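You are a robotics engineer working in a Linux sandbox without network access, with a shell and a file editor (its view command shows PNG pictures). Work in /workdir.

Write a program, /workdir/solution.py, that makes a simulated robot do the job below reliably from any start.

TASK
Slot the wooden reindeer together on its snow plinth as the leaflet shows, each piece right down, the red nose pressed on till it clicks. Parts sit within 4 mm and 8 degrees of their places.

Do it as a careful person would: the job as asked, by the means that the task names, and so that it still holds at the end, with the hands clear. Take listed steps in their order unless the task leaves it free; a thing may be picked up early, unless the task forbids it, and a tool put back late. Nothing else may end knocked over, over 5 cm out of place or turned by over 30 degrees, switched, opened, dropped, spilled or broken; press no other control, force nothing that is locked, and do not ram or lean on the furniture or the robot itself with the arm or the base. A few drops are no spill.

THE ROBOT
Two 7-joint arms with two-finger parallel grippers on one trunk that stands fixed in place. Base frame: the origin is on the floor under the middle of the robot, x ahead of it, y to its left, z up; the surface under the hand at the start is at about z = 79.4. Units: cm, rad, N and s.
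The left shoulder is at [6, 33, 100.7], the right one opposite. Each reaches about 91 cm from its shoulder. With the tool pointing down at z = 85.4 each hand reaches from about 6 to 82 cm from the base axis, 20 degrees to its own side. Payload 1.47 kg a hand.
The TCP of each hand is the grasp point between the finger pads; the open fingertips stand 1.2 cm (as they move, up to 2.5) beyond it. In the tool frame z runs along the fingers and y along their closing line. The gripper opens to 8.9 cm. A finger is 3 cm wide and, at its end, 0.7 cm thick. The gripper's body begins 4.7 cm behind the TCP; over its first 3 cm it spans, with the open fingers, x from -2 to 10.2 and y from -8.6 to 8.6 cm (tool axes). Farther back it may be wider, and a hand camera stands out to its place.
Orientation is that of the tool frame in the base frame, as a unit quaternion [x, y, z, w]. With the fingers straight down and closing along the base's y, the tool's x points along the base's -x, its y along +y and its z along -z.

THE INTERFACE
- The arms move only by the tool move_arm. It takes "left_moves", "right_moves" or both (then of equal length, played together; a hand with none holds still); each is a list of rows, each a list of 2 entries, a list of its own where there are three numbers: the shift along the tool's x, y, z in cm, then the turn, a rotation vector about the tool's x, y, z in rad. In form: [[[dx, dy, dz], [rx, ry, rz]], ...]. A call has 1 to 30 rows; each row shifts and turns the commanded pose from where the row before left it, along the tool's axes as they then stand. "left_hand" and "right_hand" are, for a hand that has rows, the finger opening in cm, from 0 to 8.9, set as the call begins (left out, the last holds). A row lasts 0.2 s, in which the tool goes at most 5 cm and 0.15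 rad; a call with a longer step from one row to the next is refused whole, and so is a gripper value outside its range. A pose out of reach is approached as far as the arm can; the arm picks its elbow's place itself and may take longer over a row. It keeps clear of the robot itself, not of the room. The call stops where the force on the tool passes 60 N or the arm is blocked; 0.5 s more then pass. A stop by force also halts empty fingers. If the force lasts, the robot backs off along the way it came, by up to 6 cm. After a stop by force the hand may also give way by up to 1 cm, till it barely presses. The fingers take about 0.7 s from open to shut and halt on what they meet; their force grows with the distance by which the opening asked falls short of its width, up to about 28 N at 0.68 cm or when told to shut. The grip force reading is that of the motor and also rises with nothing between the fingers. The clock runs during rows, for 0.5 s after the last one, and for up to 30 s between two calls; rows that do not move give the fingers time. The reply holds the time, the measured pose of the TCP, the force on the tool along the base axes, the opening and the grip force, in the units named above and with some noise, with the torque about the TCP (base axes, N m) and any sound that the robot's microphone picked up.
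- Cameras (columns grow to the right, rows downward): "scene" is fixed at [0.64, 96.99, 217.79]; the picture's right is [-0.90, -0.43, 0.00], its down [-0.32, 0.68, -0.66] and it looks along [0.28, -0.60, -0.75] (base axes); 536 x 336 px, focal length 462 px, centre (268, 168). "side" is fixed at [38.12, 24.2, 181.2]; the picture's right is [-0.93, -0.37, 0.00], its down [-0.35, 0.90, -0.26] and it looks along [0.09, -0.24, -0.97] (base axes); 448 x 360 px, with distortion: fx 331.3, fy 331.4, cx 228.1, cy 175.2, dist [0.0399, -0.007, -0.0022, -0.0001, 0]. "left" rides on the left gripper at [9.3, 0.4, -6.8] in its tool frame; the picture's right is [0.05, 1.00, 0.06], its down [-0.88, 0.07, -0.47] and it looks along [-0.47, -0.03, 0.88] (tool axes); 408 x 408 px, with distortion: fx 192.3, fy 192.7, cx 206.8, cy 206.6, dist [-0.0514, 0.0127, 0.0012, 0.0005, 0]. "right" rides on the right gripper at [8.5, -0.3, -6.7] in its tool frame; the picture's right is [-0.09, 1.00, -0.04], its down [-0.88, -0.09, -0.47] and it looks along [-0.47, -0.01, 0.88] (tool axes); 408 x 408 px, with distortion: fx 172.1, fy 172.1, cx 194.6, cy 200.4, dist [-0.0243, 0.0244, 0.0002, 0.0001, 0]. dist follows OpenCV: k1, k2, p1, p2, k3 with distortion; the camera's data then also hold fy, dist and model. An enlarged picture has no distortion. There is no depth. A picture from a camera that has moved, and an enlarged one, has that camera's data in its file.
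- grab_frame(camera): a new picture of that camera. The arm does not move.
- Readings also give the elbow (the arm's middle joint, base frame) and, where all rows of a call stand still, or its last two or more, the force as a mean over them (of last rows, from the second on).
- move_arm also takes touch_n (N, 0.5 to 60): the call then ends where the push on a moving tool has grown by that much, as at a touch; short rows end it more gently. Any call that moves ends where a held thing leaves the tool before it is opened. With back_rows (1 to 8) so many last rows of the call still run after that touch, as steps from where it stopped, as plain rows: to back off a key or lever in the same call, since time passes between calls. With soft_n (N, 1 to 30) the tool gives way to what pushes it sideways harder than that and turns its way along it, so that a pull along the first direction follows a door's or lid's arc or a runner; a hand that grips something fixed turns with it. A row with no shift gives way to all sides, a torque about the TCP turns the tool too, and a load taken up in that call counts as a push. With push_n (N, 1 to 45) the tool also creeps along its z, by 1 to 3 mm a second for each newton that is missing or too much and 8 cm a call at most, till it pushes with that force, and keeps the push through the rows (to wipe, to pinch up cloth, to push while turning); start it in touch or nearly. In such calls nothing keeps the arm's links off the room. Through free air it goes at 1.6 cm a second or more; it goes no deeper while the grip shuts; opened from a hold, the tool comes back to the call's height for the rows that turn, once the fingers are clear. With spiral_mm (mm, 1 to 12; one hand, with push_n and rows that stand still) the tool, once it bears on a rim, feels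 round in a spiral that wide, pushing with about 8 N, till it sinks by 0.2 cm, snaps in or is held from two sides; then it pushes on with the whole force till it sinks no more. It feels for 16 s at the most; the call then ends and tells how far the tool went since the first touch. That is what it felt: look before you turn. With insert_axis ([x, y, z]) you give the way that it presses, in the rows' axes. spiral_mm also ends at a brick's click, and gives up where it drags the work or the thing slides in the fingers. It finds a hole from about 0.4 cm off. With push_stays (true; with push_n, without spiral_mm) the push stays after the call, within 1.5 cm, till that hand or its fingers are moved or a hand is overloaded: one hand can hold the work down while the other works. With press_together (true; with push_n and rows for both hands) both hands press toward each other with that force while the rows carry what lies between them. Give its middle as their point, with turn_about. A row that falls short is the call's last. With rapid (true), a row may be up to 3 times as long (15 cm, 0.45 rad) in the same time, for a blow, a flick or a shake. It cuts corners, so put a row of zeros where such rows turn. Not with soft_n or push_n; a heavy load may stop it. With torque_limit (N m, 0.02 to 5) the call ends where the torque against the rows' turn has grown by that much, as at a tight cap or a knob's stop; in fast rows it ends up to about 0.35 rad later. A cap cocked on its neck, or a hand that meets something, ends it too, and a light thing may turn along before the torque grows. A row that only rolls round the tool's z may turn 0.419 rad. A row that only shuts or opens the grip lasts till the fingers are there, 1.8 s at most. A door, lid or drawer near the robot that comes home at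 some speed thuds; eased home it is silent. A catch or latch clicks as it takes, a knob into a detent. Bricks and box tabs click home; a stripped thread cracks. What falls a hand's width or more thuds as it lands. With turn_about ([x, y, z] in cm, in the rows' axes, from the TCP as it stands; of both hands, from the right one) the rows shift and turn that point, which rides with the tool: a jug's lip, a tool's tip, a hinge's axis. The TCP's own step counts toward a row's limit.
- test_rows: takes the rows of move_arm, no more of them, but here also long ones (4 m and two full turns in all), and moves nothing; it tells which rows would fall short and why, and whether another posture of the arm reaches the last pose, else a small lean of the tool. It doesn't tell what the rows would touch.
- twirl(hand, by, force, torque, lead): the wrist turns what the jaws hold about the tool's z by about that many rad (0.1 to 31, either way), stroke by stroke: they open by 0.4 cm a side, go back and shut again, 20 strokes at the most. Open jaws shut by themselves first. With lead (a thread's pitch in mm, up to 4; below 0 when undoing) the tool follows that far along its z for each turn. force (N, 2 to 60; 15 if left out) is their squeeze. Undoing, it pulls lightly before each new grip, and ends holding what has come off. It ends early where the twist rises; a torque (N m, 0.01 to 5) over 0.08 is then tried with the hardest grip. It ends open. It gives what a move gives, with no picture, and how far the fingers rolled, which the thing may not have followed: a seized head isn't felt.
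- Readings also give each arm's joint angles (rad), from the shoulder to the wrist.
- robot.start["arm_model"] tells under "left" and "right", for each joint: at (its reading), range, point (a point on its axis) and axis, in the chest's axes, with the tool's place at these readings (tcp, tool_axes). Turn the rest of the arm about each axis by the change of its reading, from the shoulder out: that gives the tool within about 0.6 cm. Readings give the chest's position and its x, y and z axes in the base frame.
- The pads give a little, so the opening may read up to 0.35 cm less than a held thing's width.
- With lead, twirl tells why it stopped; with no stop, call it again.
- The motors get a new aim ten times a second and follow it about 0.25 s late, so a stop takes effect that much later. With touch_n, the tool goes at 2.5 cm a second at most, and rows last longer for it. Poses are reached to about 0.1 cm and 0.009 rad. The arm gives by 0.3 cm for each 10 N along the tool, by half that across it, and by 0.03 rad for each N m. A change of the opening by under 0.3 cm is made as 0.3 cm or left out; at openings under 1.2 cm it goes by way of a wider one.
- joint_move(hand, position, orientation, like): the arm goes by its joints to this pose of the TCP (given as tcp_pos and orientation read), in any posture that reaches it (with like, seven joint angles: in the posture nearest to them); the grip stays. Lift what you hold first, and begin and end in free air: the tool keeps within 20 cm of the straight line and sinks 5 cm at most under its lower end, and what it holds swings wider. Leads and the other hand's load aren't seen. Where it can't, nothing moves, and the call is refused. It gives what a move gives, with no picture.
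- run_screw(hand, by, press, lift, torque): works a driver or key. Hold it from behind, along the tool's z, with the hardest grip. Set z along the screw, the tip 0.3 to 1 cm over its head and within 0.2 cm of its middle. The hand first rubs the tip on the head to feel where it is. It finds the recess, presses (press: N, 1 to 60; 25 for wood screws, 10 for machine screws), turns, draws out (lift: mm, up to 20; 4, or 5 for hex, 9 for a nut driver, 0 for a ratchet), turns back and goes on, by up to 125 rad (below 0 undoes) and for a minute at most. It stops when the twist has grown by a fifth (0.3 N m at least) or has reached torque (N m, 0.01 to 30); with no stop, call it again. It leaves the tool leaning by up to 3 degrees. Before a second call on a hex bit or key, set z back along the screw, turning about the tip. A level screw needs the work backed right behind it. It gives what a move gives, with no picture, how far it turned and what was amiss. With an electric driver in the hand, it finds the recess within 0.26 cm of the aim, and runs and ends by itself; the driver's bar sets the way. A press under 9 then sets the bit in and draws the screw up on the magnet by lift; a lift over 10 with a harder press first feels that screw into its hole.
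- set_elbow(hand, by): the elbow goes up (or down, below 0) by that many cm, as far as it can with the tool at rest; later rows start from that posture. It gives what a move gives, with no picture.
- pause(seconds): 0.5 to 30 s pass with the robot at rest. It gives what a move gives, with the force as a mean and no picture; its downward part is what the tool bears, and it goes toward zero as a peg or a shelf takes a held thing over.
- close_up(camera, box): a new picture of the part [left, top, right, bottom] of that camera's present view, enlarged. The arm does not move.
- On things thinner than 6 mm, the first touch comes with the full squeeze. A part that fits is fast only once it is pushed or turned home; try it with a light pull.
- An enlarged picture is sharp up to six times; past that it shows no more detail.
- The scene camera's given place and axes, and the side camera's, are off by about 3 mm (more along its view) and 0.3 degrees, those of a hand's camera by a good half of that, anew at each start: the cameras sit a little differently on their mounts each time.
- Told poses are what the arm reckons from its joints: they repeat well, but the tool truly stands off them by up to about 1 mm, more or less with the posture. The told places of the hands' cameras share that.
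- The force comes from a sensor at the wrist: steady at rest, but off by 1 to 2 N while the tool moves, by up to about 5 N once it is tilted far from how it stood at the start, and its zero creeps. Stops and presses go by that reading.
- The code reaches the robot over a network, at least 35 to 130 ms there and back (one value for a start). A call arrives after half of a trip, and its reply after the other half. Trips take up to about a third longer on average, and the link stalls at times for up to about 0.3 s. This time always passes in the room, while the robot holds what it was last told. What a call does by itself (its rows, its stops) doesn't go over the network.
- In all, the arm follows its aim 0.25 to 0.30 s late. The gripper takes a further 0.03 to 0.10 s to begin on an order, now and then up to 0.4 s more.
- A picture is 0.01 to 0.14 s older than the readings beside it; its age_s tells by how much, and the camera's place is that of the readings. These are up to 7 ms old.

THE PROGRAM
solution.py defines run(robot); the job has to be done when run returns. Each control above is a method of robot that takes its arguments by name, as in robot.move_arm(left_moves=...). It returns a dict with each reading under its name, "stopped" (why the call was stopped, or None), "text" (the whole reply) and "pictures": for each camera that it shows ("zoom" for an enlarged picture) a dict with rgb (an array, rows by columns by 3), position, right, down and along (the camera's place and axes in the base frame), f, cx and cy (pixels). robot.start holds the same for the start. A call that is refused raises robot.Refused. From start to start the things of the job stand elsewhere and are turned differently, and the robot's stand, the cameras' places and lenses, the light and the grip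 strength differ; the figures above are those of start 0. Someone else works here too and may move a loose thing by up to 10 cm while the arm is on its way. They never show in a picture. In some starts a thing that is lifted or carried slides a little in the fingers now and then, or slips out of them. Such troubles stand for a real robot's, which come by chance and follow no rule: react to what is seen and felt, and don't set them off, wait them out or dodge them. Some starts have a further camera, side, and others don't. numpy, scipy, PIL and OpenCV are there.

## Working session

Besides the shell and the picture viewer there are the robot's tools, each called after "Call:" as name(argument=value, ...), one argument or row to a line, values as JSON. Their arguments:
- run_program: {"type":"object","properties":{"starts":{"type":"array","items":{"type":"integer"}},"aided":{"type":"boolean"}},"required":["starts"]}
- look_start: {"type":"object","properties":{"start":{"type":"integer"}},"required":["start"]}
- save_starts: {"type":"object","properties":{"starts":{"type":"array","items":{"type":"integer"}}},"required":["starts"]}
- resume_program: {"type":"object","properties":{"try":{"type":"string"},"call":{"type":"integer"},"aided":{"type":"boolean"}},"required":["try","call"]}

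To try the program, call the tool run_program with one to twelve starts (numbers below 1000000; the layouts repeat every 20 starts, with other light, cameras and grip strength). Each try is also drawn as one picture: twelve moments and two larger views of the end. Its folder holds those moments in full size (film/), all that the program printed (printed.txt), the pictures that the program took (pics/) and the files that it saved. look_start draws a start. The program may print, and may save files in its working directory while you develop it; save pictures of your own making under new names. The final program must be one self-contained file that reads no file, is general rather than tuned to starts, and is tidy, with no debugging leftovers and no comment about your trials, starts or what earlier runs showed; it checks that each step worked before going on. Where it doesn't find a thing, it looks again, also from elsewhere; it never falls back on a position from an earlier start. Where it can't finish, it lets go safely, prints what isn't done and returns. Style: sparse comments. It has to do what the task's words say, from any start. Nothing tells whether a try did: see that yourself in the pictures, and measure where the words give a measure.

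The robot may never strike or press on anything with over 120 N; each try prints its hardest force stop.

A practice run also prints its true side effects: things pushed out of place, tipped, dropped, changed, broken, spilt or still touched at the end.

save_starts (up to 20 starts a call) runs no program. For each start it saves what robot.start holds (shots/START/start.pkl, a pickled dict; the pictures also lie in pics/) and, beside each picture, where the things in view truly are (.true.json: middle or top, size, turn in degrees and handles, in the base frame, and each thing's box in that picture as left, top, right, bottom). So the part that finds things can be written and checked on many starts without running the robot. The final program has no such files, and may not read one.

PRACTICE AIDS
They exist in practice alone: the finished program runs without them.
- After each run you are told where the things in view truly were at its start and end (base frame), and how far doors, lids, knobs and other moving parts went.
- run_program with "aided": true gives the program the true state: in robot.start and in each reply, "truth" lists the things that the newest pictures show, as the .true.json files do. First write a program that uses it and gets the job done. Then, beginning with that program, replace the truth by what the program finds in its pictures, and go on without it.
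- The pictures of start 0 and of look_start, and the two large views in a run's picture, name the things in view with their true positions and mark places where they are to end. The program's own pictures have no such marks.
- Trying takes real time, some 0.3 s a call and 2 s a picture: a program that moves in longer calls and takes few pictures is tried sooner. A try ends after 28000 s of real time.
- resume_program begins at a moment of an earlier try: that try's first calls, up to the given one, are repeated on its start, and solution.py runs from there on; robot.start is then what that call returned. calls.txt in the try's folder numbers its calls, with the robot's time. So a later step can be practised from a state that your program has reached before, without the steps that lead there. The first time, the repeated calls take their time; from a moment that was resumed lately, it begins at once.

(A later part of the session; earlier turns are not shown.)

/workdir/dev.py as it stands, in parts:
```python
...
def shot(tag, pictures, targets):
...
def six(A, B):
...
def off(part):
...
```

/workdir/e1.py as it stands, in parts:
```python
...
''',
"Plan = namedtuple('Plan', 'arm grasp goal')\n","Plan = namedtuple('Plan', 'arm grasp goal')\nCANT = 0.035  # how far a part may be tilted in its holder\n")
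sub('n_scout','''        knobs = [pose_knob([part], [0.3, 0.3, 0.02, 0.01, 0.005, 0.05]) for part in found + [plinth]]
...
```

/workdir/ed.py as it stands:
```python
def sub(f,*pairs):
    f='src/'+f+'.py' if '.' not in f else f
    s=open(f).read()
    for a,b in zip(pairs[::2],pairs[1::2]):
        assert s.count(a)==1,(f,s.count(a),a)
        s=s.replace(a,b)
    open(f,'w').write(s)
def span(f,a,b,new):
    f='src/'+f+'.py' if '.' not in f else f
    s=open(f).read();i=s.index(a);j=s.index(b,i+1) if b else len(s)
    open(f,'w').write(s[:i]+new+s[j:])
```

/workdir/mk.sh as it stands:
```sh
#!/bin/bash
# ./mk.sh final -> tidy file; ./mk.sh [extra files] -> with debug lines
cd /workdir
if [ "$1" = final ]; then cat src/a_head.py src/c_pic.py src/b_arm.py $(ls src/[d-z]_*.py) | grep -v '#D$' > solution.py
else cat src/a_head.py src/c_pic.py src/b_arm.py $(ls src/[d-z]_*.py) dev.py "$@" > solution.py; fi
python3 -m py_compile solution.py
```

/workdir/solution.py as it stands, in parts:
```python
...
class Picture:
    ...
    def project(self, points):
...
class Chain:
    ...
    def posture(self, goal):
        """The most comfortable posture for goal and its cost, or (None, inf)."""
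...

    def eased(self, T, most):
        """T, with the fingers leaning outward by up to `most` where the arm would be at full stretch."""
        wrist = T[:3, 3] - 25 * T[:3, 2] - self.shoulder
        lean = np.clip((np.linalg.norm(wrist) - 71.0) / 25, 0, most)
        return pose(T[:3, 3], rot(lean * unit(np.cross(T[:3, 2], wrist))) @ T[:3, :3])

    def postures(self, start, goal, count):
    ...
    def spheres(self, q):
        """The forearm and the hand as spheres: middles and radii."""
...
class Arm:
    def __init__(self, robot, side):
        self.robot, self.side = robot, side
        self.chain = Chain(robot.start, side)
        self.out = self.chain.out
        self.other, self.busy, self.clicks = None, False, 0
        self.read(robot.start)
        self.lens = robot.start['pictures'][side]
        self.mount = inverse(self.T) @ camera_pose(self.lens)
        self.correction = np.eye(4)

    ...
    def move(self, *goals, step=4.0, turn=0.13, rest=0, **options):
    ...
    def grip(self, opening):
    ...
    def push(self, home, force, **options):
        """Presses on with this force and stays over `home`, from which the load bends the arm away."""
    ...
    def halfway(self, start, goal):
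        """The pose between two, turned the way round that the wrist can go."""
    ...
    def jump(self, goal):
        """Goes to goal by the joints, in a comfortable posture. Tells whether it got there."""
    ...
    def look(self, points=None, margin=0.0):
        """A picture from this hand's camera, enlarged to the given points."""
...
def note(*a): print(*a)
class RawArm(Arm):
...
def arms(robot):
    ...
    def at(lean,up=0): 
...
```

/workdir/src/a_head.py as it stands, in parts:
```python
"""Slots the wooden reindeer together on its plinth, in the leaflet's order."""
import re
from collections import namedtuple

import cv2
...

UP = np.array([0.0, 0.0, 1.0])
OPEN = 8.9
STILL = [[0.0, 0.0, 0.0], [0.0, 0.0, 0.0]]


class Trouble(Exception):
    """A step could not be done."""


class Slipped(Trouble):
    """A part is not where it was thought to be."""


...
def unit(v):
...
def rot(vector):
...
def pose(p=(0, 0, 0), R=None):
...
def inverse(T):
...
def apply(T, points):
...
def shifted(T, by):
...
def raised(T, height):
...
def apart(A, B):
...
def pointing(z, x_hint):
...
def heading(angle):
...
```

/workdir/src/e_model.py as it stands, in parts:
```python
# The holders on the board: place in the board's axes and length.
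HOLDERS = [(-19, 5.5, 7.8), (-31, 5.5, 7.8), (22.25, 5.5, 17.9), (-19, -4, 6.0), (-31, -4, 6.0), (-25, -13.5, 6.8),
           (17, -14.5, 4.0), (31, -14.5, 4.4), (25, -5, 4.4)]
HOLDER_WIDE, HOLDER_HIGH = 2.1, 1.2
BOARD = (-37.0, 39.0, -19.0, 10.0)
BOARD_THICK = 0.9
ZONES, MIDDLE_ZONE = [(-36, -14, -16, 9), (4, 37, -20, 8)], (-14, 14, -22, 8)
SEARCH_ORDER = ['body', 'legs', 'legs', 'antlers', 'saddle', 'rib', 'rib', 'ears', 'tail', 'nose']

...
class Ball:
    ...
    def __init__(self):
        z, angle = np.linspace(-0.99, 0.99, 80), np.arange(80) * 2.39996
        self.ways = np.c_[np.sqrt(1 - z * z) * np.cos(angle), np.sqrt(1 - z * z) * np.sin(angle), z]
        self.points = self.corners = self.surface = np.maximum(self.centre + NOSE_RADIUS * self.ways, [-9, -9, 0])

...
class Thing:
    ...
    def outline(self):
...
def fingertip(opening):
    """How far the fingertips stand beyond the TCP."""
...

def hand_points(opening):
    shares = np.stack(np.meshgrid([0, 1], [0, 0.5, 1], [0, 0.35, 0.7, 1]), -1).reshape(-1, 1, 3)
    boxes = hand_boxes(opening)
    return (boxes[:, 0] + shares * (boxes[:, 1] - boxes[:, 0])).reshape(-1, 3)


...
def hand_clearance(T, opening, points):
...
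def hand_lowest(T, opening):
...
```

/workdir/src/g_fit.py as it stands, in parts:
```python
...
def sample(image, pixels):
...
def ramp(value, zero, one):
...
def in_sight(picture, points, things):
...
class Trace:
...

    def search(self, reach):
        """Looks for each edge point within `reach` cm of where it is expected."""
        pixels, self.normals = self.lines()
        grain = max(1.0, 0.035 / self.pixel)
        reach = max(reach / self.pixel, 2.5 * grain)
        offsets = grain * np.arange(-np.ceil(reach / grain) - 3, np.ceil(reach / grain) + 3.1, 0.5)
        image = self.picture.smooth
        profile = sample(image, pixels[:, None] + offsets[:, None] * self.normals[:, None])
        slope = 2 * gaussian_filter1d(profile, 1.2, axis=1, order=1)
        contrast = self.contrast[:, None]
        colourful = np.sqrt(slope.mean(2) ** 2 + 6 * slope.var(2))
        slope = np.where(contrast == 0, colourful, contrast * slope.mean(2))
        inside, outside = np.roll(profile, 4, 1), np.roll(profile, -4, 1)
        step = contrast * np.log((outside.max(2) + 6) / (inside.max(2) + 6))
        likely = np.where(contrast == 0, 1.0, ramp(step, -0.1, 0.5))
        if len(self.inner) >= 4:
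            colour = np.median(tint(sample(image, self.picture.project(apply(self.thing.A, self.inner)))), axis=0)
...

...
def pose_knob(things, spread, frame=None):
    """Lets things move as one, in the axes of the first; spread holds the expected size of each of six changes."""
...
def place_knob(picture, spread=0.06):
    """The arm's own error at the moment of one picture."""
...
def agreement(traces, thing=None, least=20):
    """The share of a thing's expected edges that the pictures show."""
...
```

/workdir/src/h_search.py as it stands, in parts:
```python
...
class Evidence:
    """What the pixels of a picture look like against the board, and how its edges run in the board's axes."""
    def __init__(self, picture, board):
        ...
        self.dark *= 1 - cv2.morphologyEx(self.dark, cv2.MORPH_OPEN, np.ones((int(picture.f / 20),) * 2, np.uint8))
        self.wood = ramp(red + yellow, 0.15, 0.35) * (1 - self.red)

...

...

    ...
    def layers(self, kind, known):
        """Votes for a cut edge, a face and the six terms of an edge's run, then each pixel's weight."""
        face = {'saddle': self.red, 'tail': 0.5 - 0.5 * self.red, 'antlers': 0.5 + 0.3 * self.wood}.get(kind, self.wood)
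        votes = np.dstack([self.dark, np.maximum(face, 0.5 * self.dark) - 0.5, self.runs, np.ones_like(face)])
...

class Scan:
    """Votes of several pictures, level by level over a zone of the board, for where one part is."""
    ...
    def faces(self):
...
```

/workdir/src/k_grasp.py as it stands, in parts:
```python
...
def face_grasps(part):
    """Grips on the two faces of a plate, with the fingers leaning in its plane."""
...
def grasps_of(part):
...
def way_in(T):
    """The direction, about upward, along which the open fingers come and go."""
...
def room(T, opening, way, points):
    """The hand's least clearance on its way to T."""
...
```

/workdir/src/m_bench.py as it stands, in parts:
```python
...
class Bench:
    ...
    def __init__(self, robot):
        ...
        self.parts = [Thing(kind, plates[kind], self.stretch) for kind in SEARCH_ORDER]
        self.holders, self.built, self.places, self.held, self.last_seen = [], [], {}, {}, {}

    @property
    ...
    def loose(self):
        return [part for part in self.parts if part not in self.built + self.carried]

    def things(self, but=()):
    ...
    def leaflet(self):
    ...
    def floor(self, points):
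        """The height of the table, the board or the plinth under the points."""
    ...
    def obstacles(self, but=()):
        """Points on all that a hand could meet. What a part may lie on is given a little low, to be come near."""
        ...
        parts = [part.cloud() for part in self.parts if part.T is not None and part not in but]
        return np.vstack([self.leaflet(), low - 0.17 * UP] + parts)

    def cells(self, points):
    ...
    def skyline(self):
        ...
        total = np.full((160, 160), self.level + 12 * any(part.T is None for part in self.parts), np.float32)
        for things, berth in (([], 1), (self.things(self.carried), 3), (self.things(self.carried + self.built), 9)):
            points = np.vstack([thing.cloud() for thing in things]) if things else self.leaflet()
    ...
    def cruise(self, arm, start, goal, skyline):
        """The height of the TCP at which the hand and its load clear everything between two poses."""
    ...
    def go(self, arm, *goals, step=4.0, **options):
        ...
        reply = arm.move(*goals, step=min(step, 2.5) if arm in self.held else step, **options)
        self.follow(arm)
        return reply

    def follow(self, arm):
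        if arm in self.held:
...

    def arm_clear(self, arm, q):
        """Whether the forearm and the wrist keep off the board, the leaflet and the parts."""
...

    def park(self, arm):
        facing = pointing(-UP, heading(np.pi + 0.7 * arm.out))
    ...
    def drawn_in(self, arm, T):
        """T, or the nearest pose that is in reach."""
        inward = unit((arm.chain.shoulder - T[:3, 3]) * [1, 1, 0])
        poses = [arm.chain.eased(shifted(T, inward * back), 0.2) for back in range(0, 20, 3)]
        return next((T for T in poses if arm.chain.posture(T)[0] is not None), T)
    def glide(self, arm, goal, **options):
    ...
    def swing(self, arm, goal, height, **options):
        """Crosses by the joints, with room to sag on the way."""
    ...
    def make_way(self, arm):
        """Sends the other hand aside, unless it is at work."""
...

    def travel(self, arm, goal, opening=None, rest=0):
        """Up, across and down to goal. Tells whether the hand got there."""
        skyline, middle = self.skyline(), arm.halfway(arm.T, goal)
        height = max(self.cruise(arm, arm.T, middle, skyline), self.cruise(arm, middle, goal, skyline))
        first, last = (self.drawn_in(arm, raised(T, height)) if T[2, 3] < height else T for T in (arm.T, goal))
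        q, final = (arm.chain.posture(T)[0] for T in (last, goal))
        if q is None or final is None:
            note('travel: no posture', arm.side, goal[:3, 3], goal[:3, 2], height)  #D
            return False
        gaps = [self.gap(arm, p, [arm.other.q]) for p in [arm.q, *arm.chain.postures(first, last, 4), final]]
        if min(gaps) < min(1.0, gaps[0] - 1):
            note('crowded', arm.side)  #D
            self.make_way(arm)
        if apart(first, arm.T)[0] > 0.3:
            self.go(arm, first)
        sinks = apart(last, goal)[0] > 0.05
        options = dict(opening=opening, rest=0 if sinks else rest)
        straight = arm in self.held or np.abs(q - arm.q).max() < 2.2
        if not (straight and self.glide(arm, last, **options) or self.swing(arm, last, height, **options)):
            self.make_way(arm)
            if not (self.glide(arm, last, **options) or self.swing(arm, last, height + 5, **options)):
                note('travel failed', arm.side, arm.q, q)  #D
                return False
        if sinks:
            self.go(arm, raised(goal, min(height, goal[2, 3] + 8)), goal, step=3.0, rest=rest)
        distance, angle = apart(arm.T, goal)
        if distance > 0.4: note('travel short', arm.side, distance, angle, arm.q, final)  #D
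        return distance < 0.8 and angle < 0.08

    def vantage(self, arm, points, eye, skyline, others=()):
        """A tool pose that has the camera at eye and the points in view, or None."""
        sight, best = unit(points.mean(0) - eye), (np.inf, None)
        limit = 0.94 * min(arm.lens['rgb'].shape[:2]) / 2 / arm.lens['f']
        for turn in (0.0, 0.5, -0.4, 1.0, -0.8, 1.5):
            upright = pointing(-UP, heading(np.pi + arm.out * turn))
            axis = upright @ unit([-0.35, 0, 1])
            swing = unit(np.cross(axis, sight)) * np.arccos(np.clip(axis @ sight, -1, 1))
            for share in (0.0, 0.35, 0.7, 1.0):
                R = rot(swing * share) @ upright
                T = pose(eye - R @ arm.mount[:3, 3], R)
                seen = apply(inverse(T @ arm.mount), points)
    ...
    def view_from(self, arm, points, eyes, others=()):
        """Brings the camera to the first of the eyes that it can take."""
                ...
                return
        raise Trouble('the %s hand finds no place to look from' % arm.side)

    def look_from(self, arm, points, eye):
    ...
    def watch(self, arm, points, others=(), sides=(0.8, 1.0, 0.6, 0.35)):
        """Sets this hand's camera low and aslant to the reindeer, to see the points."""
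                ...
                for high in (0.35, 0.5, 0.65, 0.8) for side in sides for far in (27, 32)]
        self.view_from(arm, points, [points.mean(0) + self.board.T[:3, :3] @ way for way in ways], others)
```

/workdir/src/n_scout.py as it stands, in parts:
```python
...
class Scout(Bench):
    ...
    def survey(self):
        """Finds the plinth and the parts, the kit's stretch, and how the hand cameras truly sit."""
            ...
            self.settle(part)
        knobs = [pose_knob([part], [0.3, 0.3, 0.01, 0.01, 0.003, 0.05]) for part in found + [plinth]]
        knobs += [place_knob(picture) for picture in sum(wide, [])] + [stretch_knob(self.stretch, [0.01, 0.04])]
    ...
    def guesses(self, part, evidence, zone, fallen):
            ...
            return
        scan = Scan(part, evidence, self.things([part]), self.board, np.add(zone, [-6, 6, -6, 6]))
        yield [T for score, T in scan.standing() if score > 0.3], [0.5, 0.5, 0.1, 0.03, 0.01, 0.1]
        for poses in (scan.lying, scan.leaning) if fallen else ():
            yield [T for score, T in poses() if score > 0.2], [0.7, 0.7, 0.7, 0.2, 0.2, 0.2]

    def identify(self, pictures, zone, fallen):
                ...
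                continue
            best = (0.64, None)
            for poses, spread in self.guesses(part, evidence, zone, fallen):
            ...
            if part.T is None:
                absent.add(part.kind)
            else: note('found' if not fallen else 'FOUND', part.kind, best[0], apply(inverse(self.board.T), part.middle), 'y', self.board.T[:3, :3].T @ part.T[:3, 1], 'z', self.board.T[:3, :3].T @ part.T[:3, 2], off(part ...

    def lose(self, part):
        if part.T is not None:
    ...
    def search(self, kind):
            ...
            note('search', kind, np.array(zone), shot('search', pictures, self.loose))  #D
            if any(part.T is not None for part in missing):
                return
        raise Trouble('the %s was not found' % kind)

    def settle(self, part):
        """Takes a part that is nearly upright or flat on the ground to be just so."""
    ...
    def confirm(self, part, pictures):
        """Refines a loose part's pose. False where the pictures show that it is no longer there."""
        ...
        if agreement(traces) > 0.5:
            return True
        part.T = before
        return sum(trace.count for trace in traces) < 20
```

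View /workdir/v/a.png

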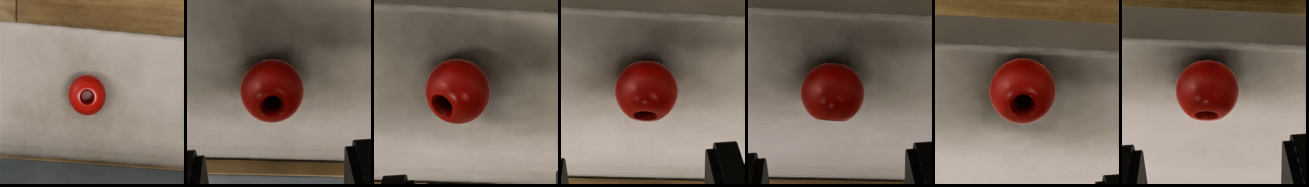

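```bash
cd /workdir && cat > src/o_hand.py <<'E'
# ---------------------------------------------------------------- choosing grasps

# goal: which way round the part is to sit, or None where it is only taken up.
Plan = namedtuple('Plan', 'arm grasp goal')


def cheapest(candidates):
    """Yields (cost, item) in rising order. Each item gives its cost term by term, so poor ones take little time."""
    heap = [(0.0, i, item, terms) for i, (item, terms) in enumerate(candidates)]
    while heap:
        cost, i, item, terms = heapq.heappop(heap)
        term = next(terms, None)
        if term is None:
            yield cost, item
        elif term < np.inf:
            heapq.heappush(heap, (cost + term, i, item, terms))


def first(ranked):
    return next((item for _, item in ranked), None)


class Planner:
    """Rates the grasps of one part by room and reach, where it is and where it is to go."""

    def __init__(self, bench, part, seats):
        self.bench, self.part, self.seats = bench, part, seats
        self.others, self.own, self.known = bench.obstacles([part]), part.cloud(), {}
        self.grasps = grasps_of(part)

    def once(self, key, function, *arguments):
        if key not in self.known:
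            self.known[key] = function(*arguments)
        return self.known[key]

    def effort(self, arm, T, lift, grain):
        key = (arm, grain, *np.round(T[:3, 3] / grain), *np.round(T[:3, :3].ravel() * 12 / grain))
        return self.once(key, self.bench.effort, arm, T, lift)

    def pick_cost(self, T, grasp):
        if self.bench.above_floor(T, grasp.width) < -0.05 or hand_clearance(T, grasp.wide, self.own) < 0.12:
            return np.inf
        free = room(T, grasp.wide, way_in(T), self.others)
        return 1.5 * max(0, 0.6 - free) if free > 0.15 else np.inf

    def put_cost(self, T, grasp):
        free = min(room(T, grasp.loose, way, self.others) for way in (UP, -T[:3, 2]))
        return 1.5 * max(0, 0.45 - free) if free > 0.12 and self.bench.above_floor(T, grasp.width) > 0.1 else np.inf

    def terms(self, arm, grasp, goal, picks):
        yield grasp.cost
        stations = []
        if picks:
            T = self.part.T @ grasp.hand
            stations.append((T, 2.5, self.pick_cost))
            yield 0.03 * max(0, 10 - arm.out * T[1, 3])
        if goal is not None:
            T = self.seats(grasp)[goal] @ grasp.hand
            stations.append((T, 8.0, self.put_cost))
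            yield 0.5 * (1 + T[2, 2]) + 0.15 * apart(stations[0][0], T)[1] if T[2, 2] < 0.1 else np.inf
        rough = sum(self.effort(arm, T, lift, 4.0) for T, lift, _ in stations)
        yield rough
        for T, _, cost in stations:
            yield self.once(T.tobytes(), cost, T, grasp)
        yield sum(self.effort(arm, T, lift, 0.01) for T, lift, _ in stations) - rough

    def plans(self, grasps, arms, picks=True, puts=True):
        goals = range(1 + (self.part.kind != 'body')) if puts else [None]
        return cheapest((Plan(*choice), self.terms(*choice, picks)) for choice in product(arms, grasps, goals))

    def direct(self):
        return first(self.plans([grasp for grasp in self.grasps if grasp.by != 'edges'], self.bench.arms))

    def meeting(self, giver, taker):
        """A pose of the part in which both hands hold it with ease, leaning toward each other."""
        bench, skyline = self.bench, self.once('skyline', self.bench.skyline)
        a, b = giver.grasp.hand, taker.grasp.hand
        wedge = pose((a[:3, 3] + b[:3, 3]) / 2, pointing(a[:3, 2] + b[:3, 2], a[:3, 2]))
        turns = sorted(product((0.0, 0.3, -0.3), (-0.3, 0.1, -0.7), (0.0, 0.5, -0.5)), key=np.linalg.norm)
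        for turn in turns[:14]:
            R = rot(turn) @ pointing(-UP, heading(-giver.arm.out * np.pi / 2))
            T = pose(bench.board.at(CLEARING), R) @ inverse(wedge)
            hands = [(giver.arm, T @ a), (taker.arm, T @ b)]
            cloud = apply(T @ inverse(self.part.T), self.own)
            lift = max((skyline[bench.cells(cloud)] + 2 - cloud[:, 2]).max(),
                       *(bench.cruise(arm, H, H, skyline) - H[2, 3] for arm, H in hands))
            hands.append((taker.arm, T @ b @ pose(-UP * STAND_OFF)))
            if all(bench.effort(arm, shifted(H, UP * lift), 3.0) < 0.7 for arm, H in hands):
                return shifted(T, UP * lift)
        return None

    def passing(self):
        """Plans for a hand that takes the part up and for the one that takes it over, and where the two meet."""
        best, tried = (np.inf, None), 0
        if not self.grasps:
            return None
        pads = np.array([apply(g.hand, [(x, y * g.loose, fingertip(g.width)) for x in (-PAD, 0, PAD)
                                        for y in (-0.5, 0.5)]) for g in self.grasps])
        aheads = np.array([g.hand[:3, 2] for g in self.grasps])
        for cost, taker in self.plans(face_grasps(self.part), self.bench.arms, picks=False):
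            if cost + self.grasps[0].cost > best[0] - 0.6 or tried > 40:
                break
            T = taker.grasp.hand
            x, _, z = np.moveaxis(apply(inverse(T), pads), 2, 0)
            clear = ((np.abs(x) > PAD + 0.4) | (z > 2.9)).all(1) & (np.abs(aheads @ T[:3, 2] + 0.3) < 0.6)
            givers = self.plans(compress(self.grasps, clear), [taker.arm.other], puts=False)
            for more, giver in islice(givers, 30):
                if cost + more > best[0] - 0.1:
                    break
                points = apply(giver.grasp.hand, hand_points(giver.grasp.loose, 5))
                if room(T, TAKE_OVER, -T[:3, 2], points) > 0.3:
                    meeting, tried = self.meeting(giver, taker), tried + 1
                    if meeting is not None:
                        best = (cost + more, (giver, taker, meeting))
                    break
        note('passing', best[0], tried)  #D
        return best[1]


# ---------------------------------------------------------------- handling parts

class Handler(Scout):
    def hold(self, arm, part, grasp):
        self.held[arm] = (part, grasp._replace(hand=inverse(part.T) @ arm.T))

    def close_on(self, arm, grasp, hand, way):
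        """Grips, if the fingers got to where they were sent. On a miss they open and draw back."""
        if (arm.T[:3, 3] - hand[:3, 3]) @ way < 0.35:
            arm.grip(0.0)
        note('grip', arm.width, grasp.width, arm.force, arm.T[:3, 3] - hand[:3, 3])  #D
        if abs(arm.width - grasp.width) < (0.3 if grasp.by == 'faces' else 0.55):
            return True
        arm.grip(grasp.wide)
        arm.move(shifted(arm.T, way * 7), step=1.5)
        return False

    def pick(self, part, plan):
        """Takes the part, if it is still where it was seen."""
        arm, grasp = plan.arm, plan.grasp
        hand = part.T @ grasp.hand
        way = way_in(hand)
        note('pick', part.kind, arm.side, grasp.by, grasp.cost, 'tip', apply(grasp.hand, [0, 0, 2.5]), grasp.hand[:3, 1], grasp.hand[:3, 2], 'z', hand[:3, 2])  #D
        over = np.clip(part.outline()[:, 2].max() - hand_lowest(hand, grasp.wide), 0, 5) + 2.5
        self.reach(arm, arm.chain.eased(shifted(hand, way * over), 0.15), grasp.wide)
        if not self.confirm(part, [arm.look(part.outline(), 1.0)]):
            raise self.lost(part, 'has been moved')
        self.settle(part)
        hand = arm.chain.eased(part.T @ grasp.hand, CANT)
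        if grasp.by == 'edges':
            # feel for what the part lies on; the fingertips reach farther as they close
            sink = (fingertip(grasp.width) - fingertip(grasp.wide)) * -hand[2, 2]
            arm.move(shifted(hand, way * 1.2), step=1.0)
            arm.move(shifted(hand, -way * (sink + 0.45)), step=0.2, touch_n=3)
            arm.move(shifted(arm.T, way * (sink + 0.06)))
        else:
            arm.move(shifted(hand, way * (over - 1.5)), hand, step=0.5, touch_n=4)
        if not self.close_on(arm, grasp, hand, way):
            raise self.lost(part, 'was missed by the fingers')
        if grasp.by != 'edges':
            part.T = arm.T @ inverse(grasp.hand)
        self.hold(arm, part, grasp)
        self.go(arm, shifted(arm.T, UP * 2.5), step=0.7)

    def release(self, arm, back=5.0):
        """Opens a little and draws the fingers back."""
        arm.grip(self.held.pop(arm)[1].loose)
        self.go(arm, shifted(arm.T, -back * arm.T[:3, 2]), step=1.2, rest=2)

    def fit_piece(self, part, pictures, frame, spread, nudges, knobs=()):
        """Fits a part, starting again from nudged poses while the pictures disagree. True if they agree."""
        before, best = part.T, (0.0, part.T)
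        for shift, turn in [(NONE, NONE)] + nudges:
            moved = pose(frame[:3, 3] + shift, rot(turn) @ frame[:3, :3])
            part.T = moved @ inverse(frame) @ before
            traces = fit(pictures, [part], self.things(), [pose_knob([part], spread, moved), *knobs],
                         (0.6, 0.4, 0.25, 0.12, 0.07))
            merit = agreement(traces, least=35)
            if merit > best[0] + 0.05:
                best = (merit, part.T)
                info = (shift, turn, [(t.count, round(float(agreement([t])), 2)) for t in traces])  #D
            if merit > 0.8:
                break
        part.T = best[1] if best[0] > 0.55 else before
        note('  piece', part.kind, shot('piece', pictures, [part]), best[0], six(before, part.T), *(info if best[0] else ()), off(part))  #D
        return best[0] > 0.55

    def fit_load(self, arm, pictures, knobs=()):
        """Measures how a part sits in the fingers, in which it may have slid or swung."""
        self.follow()
        part, grasp = self.held[arm]
        frame, axes = arm.T @ pose(UP * 1.5), [arm.T[:3, 1], part.T[:3, 1]]
        angles = (0, 0.2, -0.2, 0.45, -0.45, 0.75, -0.75)
        if grasp.by == 'ball':
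            frame, spread, nudges = pose(part.middle), [0.3, 0.3, 0.3, 0, 0, 0], [(-0.6 * UP, NONE)]
        elif grasp.by == 'faces':
            spread = [0.4, 0.06, 0.4, 0, 0.1, 0]
            nudges = [(-UP * sag, axes[0] * angle) for angle in angles for sag in (0, 0.7, 1.4)][1:]
        else:
            spread = [0.4, 0.15, 0.4, 0.08, 0.15, 0.08]
            nudges = [(NONE, axis * angle) for angle in angles[1:] for axis in axes]
        seen = self.fit_piece(part, pictures, frame, spread, nudges, knobs)
        self.hold(arm, part, grasp)
        return seen

    def pass_over(self, part, giver, taker, meeting):
        """One hand takes the part up as it lies, and the other takes it from that hand by its faces."""
        self.pick(part, giver)
        self.reach(giver.arm, meeting @ self.held[giver.arm][1].hand)
        giver.arm.busy = True
        arm, grasp = taker.arm, taker.grasp
        note('take', arm.side, 'tip', apply(grasp.hand, [0, 0, 2.5]), grasp.hand[:3, 2], apply(inverse(self.board.T), part.middle), giver.arm.T[:3, 2])  #D
        ahead = apply(inverse(part.T @ grasp.hand), part.outline())
        over = fingertip(0) + 2.0 - ahead[np.abs(ahead[:, 0]) < 4, 2].min()
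        self.reach(arm, part.T @ grasp.hand @ pose(-UP * STAND_OFF), TAKE_OVER)
        for back in (over + 3, over):
            self.go(arm, part.T @ grasp.hand @ pose(-UP * back), step=2.0, rest=2)
            pictures = [hand.look(part.outline(), 1.0) for hand in (arm, giver.arm)]
            if not self.fit_load(giver.arm, pictures, [place_knob(pictures[1], 0.15)]):
                raise Trouble('the %s was not seen in the fingers' % part.kind)
        hand = part.T @ grasp.hand
        self.go(arm, hand @ pose(-UP * (over - 1)), hand, step=0.5, touch_n=4)
        if not self.close_on(arm, grasp._replace(wide=TAKE_OVER), hand, -hand[:3, 2]):
            raise Trouble('the %s could not be taken over' % part.kind)
        self.held[arm] = (part, grasp)
        giver.arm.busy, arm.busy = False, True
        self.release(giver.arm, 10.0)

    def find_hole(self, arm):
        """Shows the nose to both cameras from several sides, until its hole is seen."""
        part, grasp = self.held[arm]
        for lean, side in ((None, 0), (1.15, -1), (0.0, -1), (0.8, 1)):
            if side and not self.show(arm, lean, side):
                continue
            pictures = [hand.look(part.outline(), 0.8) for hand in (arm, arm.other)[:1 + abs(side)]]
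            seen = self.fit_load(arm, pictures, [place_knob(picture, 0.15) for picture in pictures[1:]])
            if seen and spot_hole(part, pictures):
                break
        else:
            # a hole that shows from no side lies under a pad
            turn_hole(part, arm.T[:3, 1])
        self.hold(arm, part, grasp)

    def show(self, arm, lean, side):
        """Leans the hand toward the other one's camera, with its own camera on the near or the far side."""
        ways = [heading(-arm.out * angle) for angle in (1.9, 1.5, 2.3, 1.1)]
        poses = [pose(self.board.at(CLEARING + 26 * UP), rot(lean * np.cross(way, UP)) @ pointing(-UP, side * way))
                 for way in ways]
        best = int(np.argmin([self.effort(arm, T, 3.0) + 0.1 * i for i, T in enumerate(poses)]))
        if not self.travel(arm, poses[best]):
            return False
        part = self.held[arm][0]
        eyes = [part.middle + far * ways[best] + high * UP for high in (0, 4, 9) for far in (22, 28)]
        return self.view_from(arm.other, part.outline(), eyes, [arm.q])

    def resting_place(self, arm):
        """A pose of the hand that rests its load on a free spot, as nearly upright (or flat) as the hand allows."""
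        part, grasp = self.held[arm]
        up = -grasp.hand[1, :3] * np.sign(grasp.hand[1, 2]) if grasp.by == 'edges' else grasp.hand[2, :3]
        own, others = apply(inverse(arm.T), part.cloud()), self.obstacles([part])
        standing = others[others[:, 2] > self.level + 0.1][::2]

        def terms(T, cost):
            yield cost
            cloud = apply(T, own)
            free = np.ptp(self.floor(cloud)) == 0 and cdist(cloud[::4], standing).min() > 1.5
            yield 0.0 if free and self.above_floor(T, grasp.width) > -0.05 else np.inf
            yield 0.0 if room(T, grasp.loose, UP, standing) > 0.5 else np.inf
            yield self.effort(arm, T, 4.0)

        candidates, tilt = [], np.arccos(np.clip(-up[2], -1, 1))
        for lean in np.r_[tilt, np.arange(0, tilt, 0.15)]:
            axis = rot(lean * unit(np.cross(-UP, up))) @ -UP
            for yaw, aside in product(np.arange(12) * np.pi / 6, (0, -6, 6, 12)):
                R = rot(UP * yaw) @ pointing(axis, np.cross(axis, [0.1, 1, 0.1])).T
                cloud = own @ R.T
                T = pose(self.board.at(CLEARING + [aside, 0, 0]) - [*cloud[:, :2].mean(0), cloud[:, 2].min()], R)
                candidates.append((T, terms(T, 2 * (tilt - lean) + 0.02 * abs(aside) + 0.1 * apart(arm.T, T)[1])))
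        return first(cheapest(candidates))

    def put_down(self, arm):
        part, T = self.held[arm][0], self.resting_place(arm)
        note('put down', part.kind, None if T is None else ((T @ inverse(self.held[arm][1].hand))[:3, 2], T[:3, 2]))  #D
        if T is None or not self.travel(arm, shifted(T, 2 * UP)):
            T = shifted(arm.T, UP * (self.level - part.outline()[:, 2].min()))
        self.go(arm, shifted(T, -UP), step=0.2, touch_n=2.5)
        self.release(arm)
        self.lose(part)


E
cat > src/p_build.py <<'E'
# ---------------------------------------------------------------- building

class Builder(Handler):
    def supports(self, step):
        kind = 'legs' if step.kind == 'body' else 'body'
        return [self.plinth] if step.kind == 'legs' else [part for part in self.built if part.kind == kind]

    def seat(self, step):
        """Where a step's part belongs, going by the latest sight of what bears it."""
        supports = self.supports(step)
        if step.kind != 'body':
            return pose(supports[0].at([step.x, 0, step.z]), supports[0].T[:3, :3] @ rot(UP * np.pi / 2))
        front, back = (legs.at([0, 0, step.z + 3]) for legs in supports)
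        ahead = unit((front - back) * [1, 1, 0])
        up = sum(legs.T[:3, 2] for legs in supports)
        up = unit(up - ahead * (up @ ahead))
        return pose((front + back) / 2 - up * 3 * self.stretch[1], pointing(up, ahead))

    def seats(self, step, grasp):
        """The ways round in which a part fits. On the snout the fingers have to close across the body."""
        turn = np.arctan2(-grasp.hand[1, 1], grasp.hand[0, 1]) if step.kind == 'nose' else 0.0
        seat = self.seat(step)
        return [seat @ pose(R=rot(UP * (turn + more))) for more in (0.0, np.pi)[:1 + (step.kind != 'body')]]

    def misfit(self, step, part):
        """How far a part is from its seat: sideways, upward, and the angle."""
        seat = self.seat(step)
        x, y, z = apply(inverse(seat), part.at(UP * step.entry / 2)) - UP * step.entry / 2 * self.stretch[1]
        if step.kind == 'nose':
            return np.hypot(x, y), z, 0.0
        return np.hypot(x, y), z, min(apart(T, part.T)[1] for T in self.seats(step, None))

    def sits(self, step, part):
        aside, up, angle = self.misfit(step, part)
        note('SEATED', step.name, aside, up, np.degrees(angle))  #D
        return aside < 0.3 and up < 0.22 and angle < 0.08

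    def joint(self, step):
        """Points round the place where a step's part meets its support."""
        long = 7.5 if step.kind == 'body' else 3.2
        corners = np.meshgrid([-long, long], [-2, 2], [step.entry - 2, step.entry + 5])
        return apply(self.seat(step), np.stack(corners, -1).reshape(-1, 3))

    def fit_supports(self, step, pictures):
        """Follows the reindeer, which slides easily, and then the pieces that bear this step's part."""
        supports, whole = self.supports(step), [self.plinth, *self.built]
        for part, place in self.built.items():
            part.T = self.plinth.T @ place
        olds = [s.T for s in supports]  #D
        cameras = [place_knob(pictures[0], 0.05), place_knob(pictures[1], 0.08)]
        fit(pictures, supports, self.things(), [pose_knob(whole, [0.3, 0.3, 0, 0, 0, 0.02])] + cameras,
            (0.6, 0.4, 0.25))
        spread = [0.1, 0.1, 0, 0, 0, 0.01] if step.kind == 'legs' else [0.1, 0.1, 0.08, 0.012, 0.004, 0.006]
        traces = fit(pictures, supports, self.things(), [pose_knob([s], spread) for s in supports] + cameras,
                     (0.25, 0.12, 0.07))
        note('  support', shot('support', pictures, supports), [(t.count, round(float(agreement([t])), 2)) for t in traces], [six(o, s.T) for o, s in zip(olds, supports)], pictures[1].offset)  #D
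        return agreement(traces) > 0.6

    def measure(self, arm, step, part):
        """Fits a part and its support to both hands' pictures. Tells for each whether the pictures agree."""
        pictures = [hand.look(self.joint(step), 1.5) for hand in (arm, arm.other)]
        support = self.fit_supports(step, pictures)
        if arm in self.held:
            return support, self.fit_load(arm, pictures)
        spread = [0.3, 0.3, 0.3, 0, 0, 0] if part.kind == 'nose' else [0.2, 0.2, 0.4, 0.04, 0.05, 0.04]
        nudges = [(UP * height, NONE) for height in (-0.8, 0.8, -1.6, 1.6, -2.6, 2.6)]
        return support, self.fit_piece(part, pictures, pose(part.middle, part.T[:3, :3]), spread, nudges)

    def observe(self, arm, step, part):
        """Measures, looking again from elsewhere while the pictures leave doubt."""
        for sides in ((0.35, 0.6), (1.2, 1.0), (0.0, 0.8), None):
            support, piece = self.measure(arm, step, part)
            if support and piece:
                return
            if sides:
                self.watch(arm.other, self.joint(step), [arm.q], sides + (0.8, 0.5))
                if not support:
                    self.refind_plinth([hand.look() for hand in self.arms])
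        raise Trouble('the %s and its place were not both seen' % step.name)

    def insert(self, step, part, arm, goal):
        """Carries the part over its seat, lines it up by sight and lowers it by feel."""
        entry = step.entry * self.stretch[1]

        def hand(height, twist=0.0):
            grasp = self.held[arm][1]
            return self.seats(step, grasp)[goal] @ pose(UP * height, rot(UP * twist)) @ grasp.hand

        self.reach(arm, arm.chain.eased(hand(entry + 2.0), 0.06))
        if not arm.other.watching:
            self.watch(arm.other, self.joint(step), [arm.q])
        for twist in (0.0, 0.0, 0.012, -0.012, 0.024, -0.024)[:2 if step.kind == 'nose' else 6]:
            for _ in range(4):
                self.observe(arm, step, part)
                distance, angle = apart(arm.T, hand(entry + 0.7, twist))
                if distance < 0.25 and angle < 0.03:
                    break
                if distance > 4:
                    self.reach(arm, hand(entry + 2.0))
                else:
                    self.go(arm, hand(entry + 0.7, twist), step=1.0, turn=0.06, rest=2)
            # short steps let each reading take out the arm's slack
            for height in (0.4, 0.15):
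                self.go(arm, hand(entry + height, twist), step=0.15, touch_n=2.5)
            if step.kind == 'nose':
                self.go(arm, hand(0.2), step=0.15, touch_n=2.0)
            else:
                for force in (4, 9):
                    self.go(arm, hand(-0.4, twist), step=0.25, touch_n=force)
                    if not 0.2 < self.misfit(step, part)[1] < entry - 0.1:
                        break
            note('down', np.array(self.misfit(step, part)))  #D
            if self.misfit(step, part)[1] < max(0.45, entry - 0.9):
                return
            self.go(arm, shifted(arm.T, UP * 1.5), step=0.6, rest=2)
        raise Trouble('the %s did not go in' % step.name)

    def fingertips_on(self, point, arms, others=()):
        """An arm and a pose that set shut fingertips on a point of the reindeer from above."""
        points = self.obstacles()
        points = points[points[:, 2] > point[2] + 0.3]

        def terms(arm, T, cost):
            yield cost + 0.3 * (arm is not arms[0]) + 0.1 * apart(arm.T, T)[1]
            yield 2 * self.effort(arm, T, 6.0, 0.0) if room(T, 0.0, UP, points) > 0.1 else np.inf
            yield np.inf if others and self.gap(arm, arm.chain.posture(T)[0], others) < 0 else 0.0

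        candidates = []
        for arm, turn, tilt in product(arms, np.arange(4) * np.pi / 2, (0.0, 0.1, 0.2, 0.4)):
            for lean in (0.0, -0.3, 0.3):
                R = self.plinth.T[:3, :3] @ rot([tilt, lean, 0]) @ pointing(-UP, heading(turn))
                T = pose(point - fingertip(0) * R[:, 2], R)
                candidates.append(((arm, T), terms(arm, T, 2 * tilt + 6 * abs(lean) + 0.5 * abs(np.cos(turn)))))
        best = first(cheapest(candidates))
        if best is None:
            raise Trouble('no hand can press there')
        return best

    @property
    def rump(self):
        return self.supports(STEPS[-1])[0].at([-LEG_X, 0, BACK_HIGH])

    def press(self, step, part, arm):
        """Pushes a piece right down with shut fingertips."""
        rim, up = part.plate.points, self.misfit(step, part)[1]
        point = part.at(UP * rim[np.abs(rim[:, 0]) < PAD, 1].max())
        if step.kind == 'legs' and self.supports(STEPS[-1]):
            point = self.rump + UP * up
        arm, T = self.fingertips_on(point, [arm, arm.other])
        self.reach(arm, shifted(T, 2 * UP), 0.0)
        arm.move(shifted(T, -UP * (up + 0.7)), step=0.2, touch_n=18)
        arm.move(shifted(arm.T, 5 * UP), step=1.5)
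        part.T = shifted(part.T, -UP * up / 2)
        self.watch(arm.other, self.joint(step), [arm.q])
        return arm

    def click_nose(self, part, clicks):
        """Presses the nose home while the other hand holds the rump down against the leverage."""
        presser, helper = self.right, self.left
        presser.busy = helper.busy = False
        top = self.fingertips_on(part.middle + UP * NOSE_RADIUS * self.stretch[1], [presser])[1]
        rump = self.fingertips_on(self.rump, [helper], [presser.chain.posture(top)[0]])[1]
        self.reach(presser, shifted(top, 2 * UP), 0.0)
        presser.busy = True
        self.reach(helper, shifted(rump, 2 * UP), 0.0)
        helper.move(shifted(rump, -0.4 * UP), step=0.2, touch_n=2.5)
        rump = helper.T
        helper.push(rump, 12, push_stays=True)
        presser.move(shifted(top, -0.4 * UP), step=0.2, touch_n=3)
        top = presser.T
        for force in (6, 10, 14, 18, 22, 26, 30, 34, 38, 42, 45, 45):
            if self.clicks > clicks:
                break
            helper.push(rump, max(12, force), push_stays=True)
            presser.push(top, force)
            note('nose', force, presser.force, helper.force, presser.T[:3, 3] - top[:3, 3], helper.T[:3, 3] - rump[:3, 3])  #D
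        for arm in (presser, helper):
            arm.move(shifted(arm.T, 5 * UP), step=0.4)
        self.watch(helper, self.joint(STEPS[3]), [presser.q])
        return self.clicks > clicks

    @property
    def clicks(self):
        return self.left.clicks + self.right.clicks

    def take(self, step, part, plan):
        """Sets the other hand to watch the seat, out of the way, and takes the part."""
        arm, grasp = plan.arm, plan.grasp
        pick, put = (T @ grasp.hand for T in (part.T, self.seats(step, grasp)[plan.goal]))
        route = [arm.chain.posture(arm.chain.eased(T, CANT))[0] for T in (pick, put)]
        route += arm.chain.postures(raised(pick, put[2, 3] + 8), shifted(put, 8 * UP), 4)
        self.watch(arm.other, self.joint(step), route)
        self.pick(part, plan)

    def take_nose(self, planner):
        """Takes up a nose whose hole may point anywhere. None where it first had to be laid down turned."""
        plan = planner.direct() or first(planner.plans(planner.grasps, self.arms, puts=False))
        if plan is None:
            raise Trouble('no grasp was found for the nose')
        self.pick(planner.part, plan)
        plan.arm.busy = True
        self.find_hole(plan.arm)
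        return first(planner.plans([self.held[plan.arm][1]], [plan.arm], picks=False))

    def fetch(self, step, again):
        """Gets a part for this step into a hand, in a grasp that suits its seat."""
        if all(part.T is None for part in self.loose if part.kind == step.kind) or self.disturbed:
            self.search(step.kind)
        parts = [part for part in self.loose if part.kind == step.kind and part.T is not None]
        planners = []
        for part in sorted(parts, key=lambda part: np.linalg.norm(part.middle - self.plinth.middle)):
            self.settle(part)
            planners.append(Planner(self, part, lambda grasp: self.seats(step, grasp)))
        if step.kind == 'nose' and (again or parts[0].T[2, 2] < 0.99):
            return parts[0], self.take_nose(planners[0])
        for planner in planners:
            plan = planner.direct()
            if plan is not None:
                self.take(step, planner.part, plan)
                return planner.part, plan
        for planner in planners if step.kind != 'nose' else ():
            passing = planner.passing()
            if passing is not None:
                self.pass_over(planner.part, *passing)
                return planner.part, passing[1]
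        return parts[0], None

    def attempt(self, step, again):
        part, plan = self.fetch(step, again)
        if plan is None:
            raise Trouble('no grasp suits the %s' % step.name)
        arm, clicks = plan.arm, self.clicks
        arm.busy = True
        try:
            self.insert(step, part, arm, plan.goal)
            self.release(arm)
        except Lost:
            if np.linalg.norm((self.last_seen[step.kind] - self.seat(step)[:3, 3])[:2]) > 4:
                raise
            # it may have fallen into its seat
            part.T = self.seat(step)
            arm.move(shifted(arm.T, 4 * UP), opening=OPEN, rest=2)
            self.watch(arm.other, self.joint(step), [arm.q])
        try:
            self.observe(arm, step, part)
        except Trouble:
            raise self.lost(part, 'is not in its place') from None
        if step.kind == 'nose':
            if self.misfit(step, part)[0] > 0.35 or not any(self.click_nose(part, clicks) for _ in range(2)):
                raise Trouble('the nose did not click')
            arm = self.right
            self.built[part] = inverse(self.plinth.T) @ self.seat(step)
            self.observe(arm, step, part)
        self.press_home(step, part, arm)

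    def press_home(self, step, part, arm):
        """Presses a measured part until it is seen to sit right, and counts it as built."""
        for presses in range(3):
            if self.sits(step, part):
                self.built[part] = inverse(self.plinth.T) @ part.T
                return
            if presses < 2 and step.kind != 'nose' and self.misfit(step, part)[0] < 0.6:
                arm.busy = False
                arm = self.press(step, part, arm)
                self.observe(arm, step, part)
        raise Trouble('the %s does not sit right' % step.name)

    def review(self, count):
        """Looks over the first steps again and presses down what has risen."""
        points = np.vstack([part.outline() for part in self.built])
        for arm in self.arms:
            self.watch(arm, points)
        for step, part in list(zip(STEPS, self.built))[:count]:
            if all(self.measure(self.right, step, part)) and not self.sits(step, part):
                self.watch(self.left, self.joint(step), [self.right.q], (0.35, 0.6, 0.8))
                self.observe(self.right, step, part)
                self.press_home(step, part, self.right)
                for arm in self.arms:
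                    self.watch(arm, points)

    def free_hands(self):
        for arm in self.arms:
            arm.busy = False
        for arm in list(self.held):
            with suppress(Lost):
                self.put_down(arm)

    def build(self, step):
        for tries in range(TRIES):
            try:
                if tries and self.supports(STEPS[-1]):
                    self.review(3)
                if len(self.built) == STEPS.index(step):
                    self.attempt(step, tries > 0)
                return
            except Trouble:
                note('TROUBLE', sys.exc_info()[1])  #D
                if tries == TRIES - 1:
                    raise
            finally:
                self.free_hands()


def run(robot):
    builder = Builder(robot)
    try:
        builder.survey()
        for step in STEPS:
            builder.build(step)
        builder.review(len(STEPS))
        print('The reindeer is built.')
    except Trouble as trouble:
        undone = [step.name for step in STEPS[len(builder.built):]] or ['the last check']
        print('Not done: %s (%s).' % (', '.join(undone), trouble))
    if builder.board.T is not None:
        builder.free_hands()
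        for arm in builder.arms:
            builder.park(arm)


E
cat > e2.py <<'E'
from ed import *
sub('a_head',"import re\nfrom collections import namedtuple\n","import heapq\nimport re\nfrom collections import namedtuple\nfrom contextlib import suppress\nfrom itertools import compress, islice, product\n",
"UP = np.array([0.0, 0.0, 1.0])\nOPEN = 8.9\n","UP, NONE = np.array([0.0, 0.0, 1.0]), np.zeros(3)\nOPEN = 8.9\n",
"STILL = [[0.0, 0.0, 0.0], [0.0, 0.0, 0.0]]\n","""STILL = [[0.0, 0.0, 0.0], [0.0, 0.0, 0.0]]
CANT = 0.035  # how far the fingers may tilt a part that stands in its holder
STAND_OFF, TAKE_OVER = 14.0, 2.6  # distance and opening of a hand that is about to take a part from the other
TRIES = 8
""","class Slipped(Trouble)","class Lost(Trouble)")
sub('b_arm',"def eased(self, T, most):","def eased(self, T, most, reach=71.0):","np.linalg.norm(wrist) - 71.0","np.linalg.norm(wrist) - reach",
"self.other, self.busy, self.clicks = None, False, 0","self.other, self.busy, self.watching, self.clicks = None, False, False, 0")
sub('e_model','''def hand_points(opening):
    shares = np.stack(np.meshgrid([0, 1], ''','''def hand_points(opening, across=2):
    shares = np.stack(np.meshgrid(np.linspace(0, 1, across), ''',
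'''# The holders on the board: place in the board's axes and length.
HOLDERS = [(-19, 5.5, 7.8), (-31, 5.5, 7.8), (22.25, 5.5, 17.9), (-19, -4, 6.0), (-31, -4, 6.0), (-25, -13.5, 6.8),
           (17, -14.5, 4.0), (31, -14.5, 4.4), (25, -5, 4.4)]
''','''# The holders on the board: place in the board's axes and length.
HOLDERS = [(-19, 5.5, 7.8), (-31, 5.5, 7.8), (22.25, 5.5, 17.9), (-19, -4, 6.0), (-31, -4, 6.0), (-25, -13.5, 6.8),
           (17, -14.5, 4.0), (31, -14.5, 4.4), (25, -5, 4.4)]
PEG, CLEARING = np.array([4.0, -15.0, 0.9]), np.array([-4.0, -12.5, 0.0])
''',"'saddle', 'rib', 'rib', 'ears', 'tail', 'nose']","'saddle', 'nose', 'rib', 'rib', 'ears', 'tail']")
sub('m_bench',"        self.holders, self.built, self.places, self.held, self.last_seen = [], [], {}, {}, {}\n",
'''        self.holders, self.last_seen, self.disturbed = [], {}, False
        self.built = {}  # part: its pose on the plinth, in the order of the steps
        self.held = {}  # arm: part and grasp
''',"if part not in self.built + self.carried]","if part not in [*self.built, *self.carried]]",
"self.things(self.carried + self.built), 9)):","self.things([*self.carried, *self.built]), 9)):",
"return np.vstack([self.leaflet(), low - 0.17 * UP] + parts)","""peg = self.board.at(PEG + np.array(list(product((-0.25, 0.25), (-0.25, 0.25), (0, -0.5)))))
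        return np.vstack([self.leaflet(), low - 0.17 * UP, peg] + parts)

    def above_floor(self, T, opening):
        points = apply(T, hand_points(opening))
        return (points[:, 2] - self.floor(points)).min()""",
'''        self.follow(arm)
        return reply''','''        self.follow()
        return reply''','''        self.follow(arm)
        return there''','''        self.follow()
        return there''',"inward * back), 0.2) for","inward * back), 0.25, 68.5) for")
span('m_bench','    def follow','    def gap','''    def follow(self):
        for arm, (part, grasp) in list(self.held.items()):
            part.T = arm.T @ inverse(grasp.hand)
            if 0.3 < arm.width < grasp.width - 0.6:
                arm.grip(0.0)
            if arm.width <= 0.3:
                del self.held[arm]
                raise self.lost(part, 'slipped out of the fingers')

    def lose(self, part):
        if part.T is not None:
            self.last_seen[part.kind], part.T, self.disturbed = part.middle, None, True

    def lost(self, part, why):
        note('LOST', part.kind, why, apply(inverse(self.board.T), part.middle))  #D
        self.lose(part)
        return Lost('the %s %s' % (part.kind, why))

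''')
span('m_bench','    def arm_clear','    def park','''    def effort(self, arm, T, lift, cant=CANT):
        """How awkward a pose and the lift from it are; infinite where the forearm would not keep off things."""
        q, cost = arm.chain.posture(arm.chain.eased(T, cant))
        if q is None:
            return np.inf
        middles = arm.chain.spheres(q)[0][:8]
        if middles[:, 2].min() < self.level + 9 or cdist(middles, self.obstacles(self.carried)[::5]).min() < 7.5:
            return np.inf
        return (cost + arm.chain.posture(arm.chain.eased(shifted(T, UP * lift), cant))[1]) / 2

''')
span('m_bench','    def travel','    def vantage','''    def travel(self, arm, goal, opening=None, rest=0):
        """Up, across and down to goal. Tells whether the hand got there."""
        skyline, middle = self.skyline(), arm.halfway(arm.T, goal)
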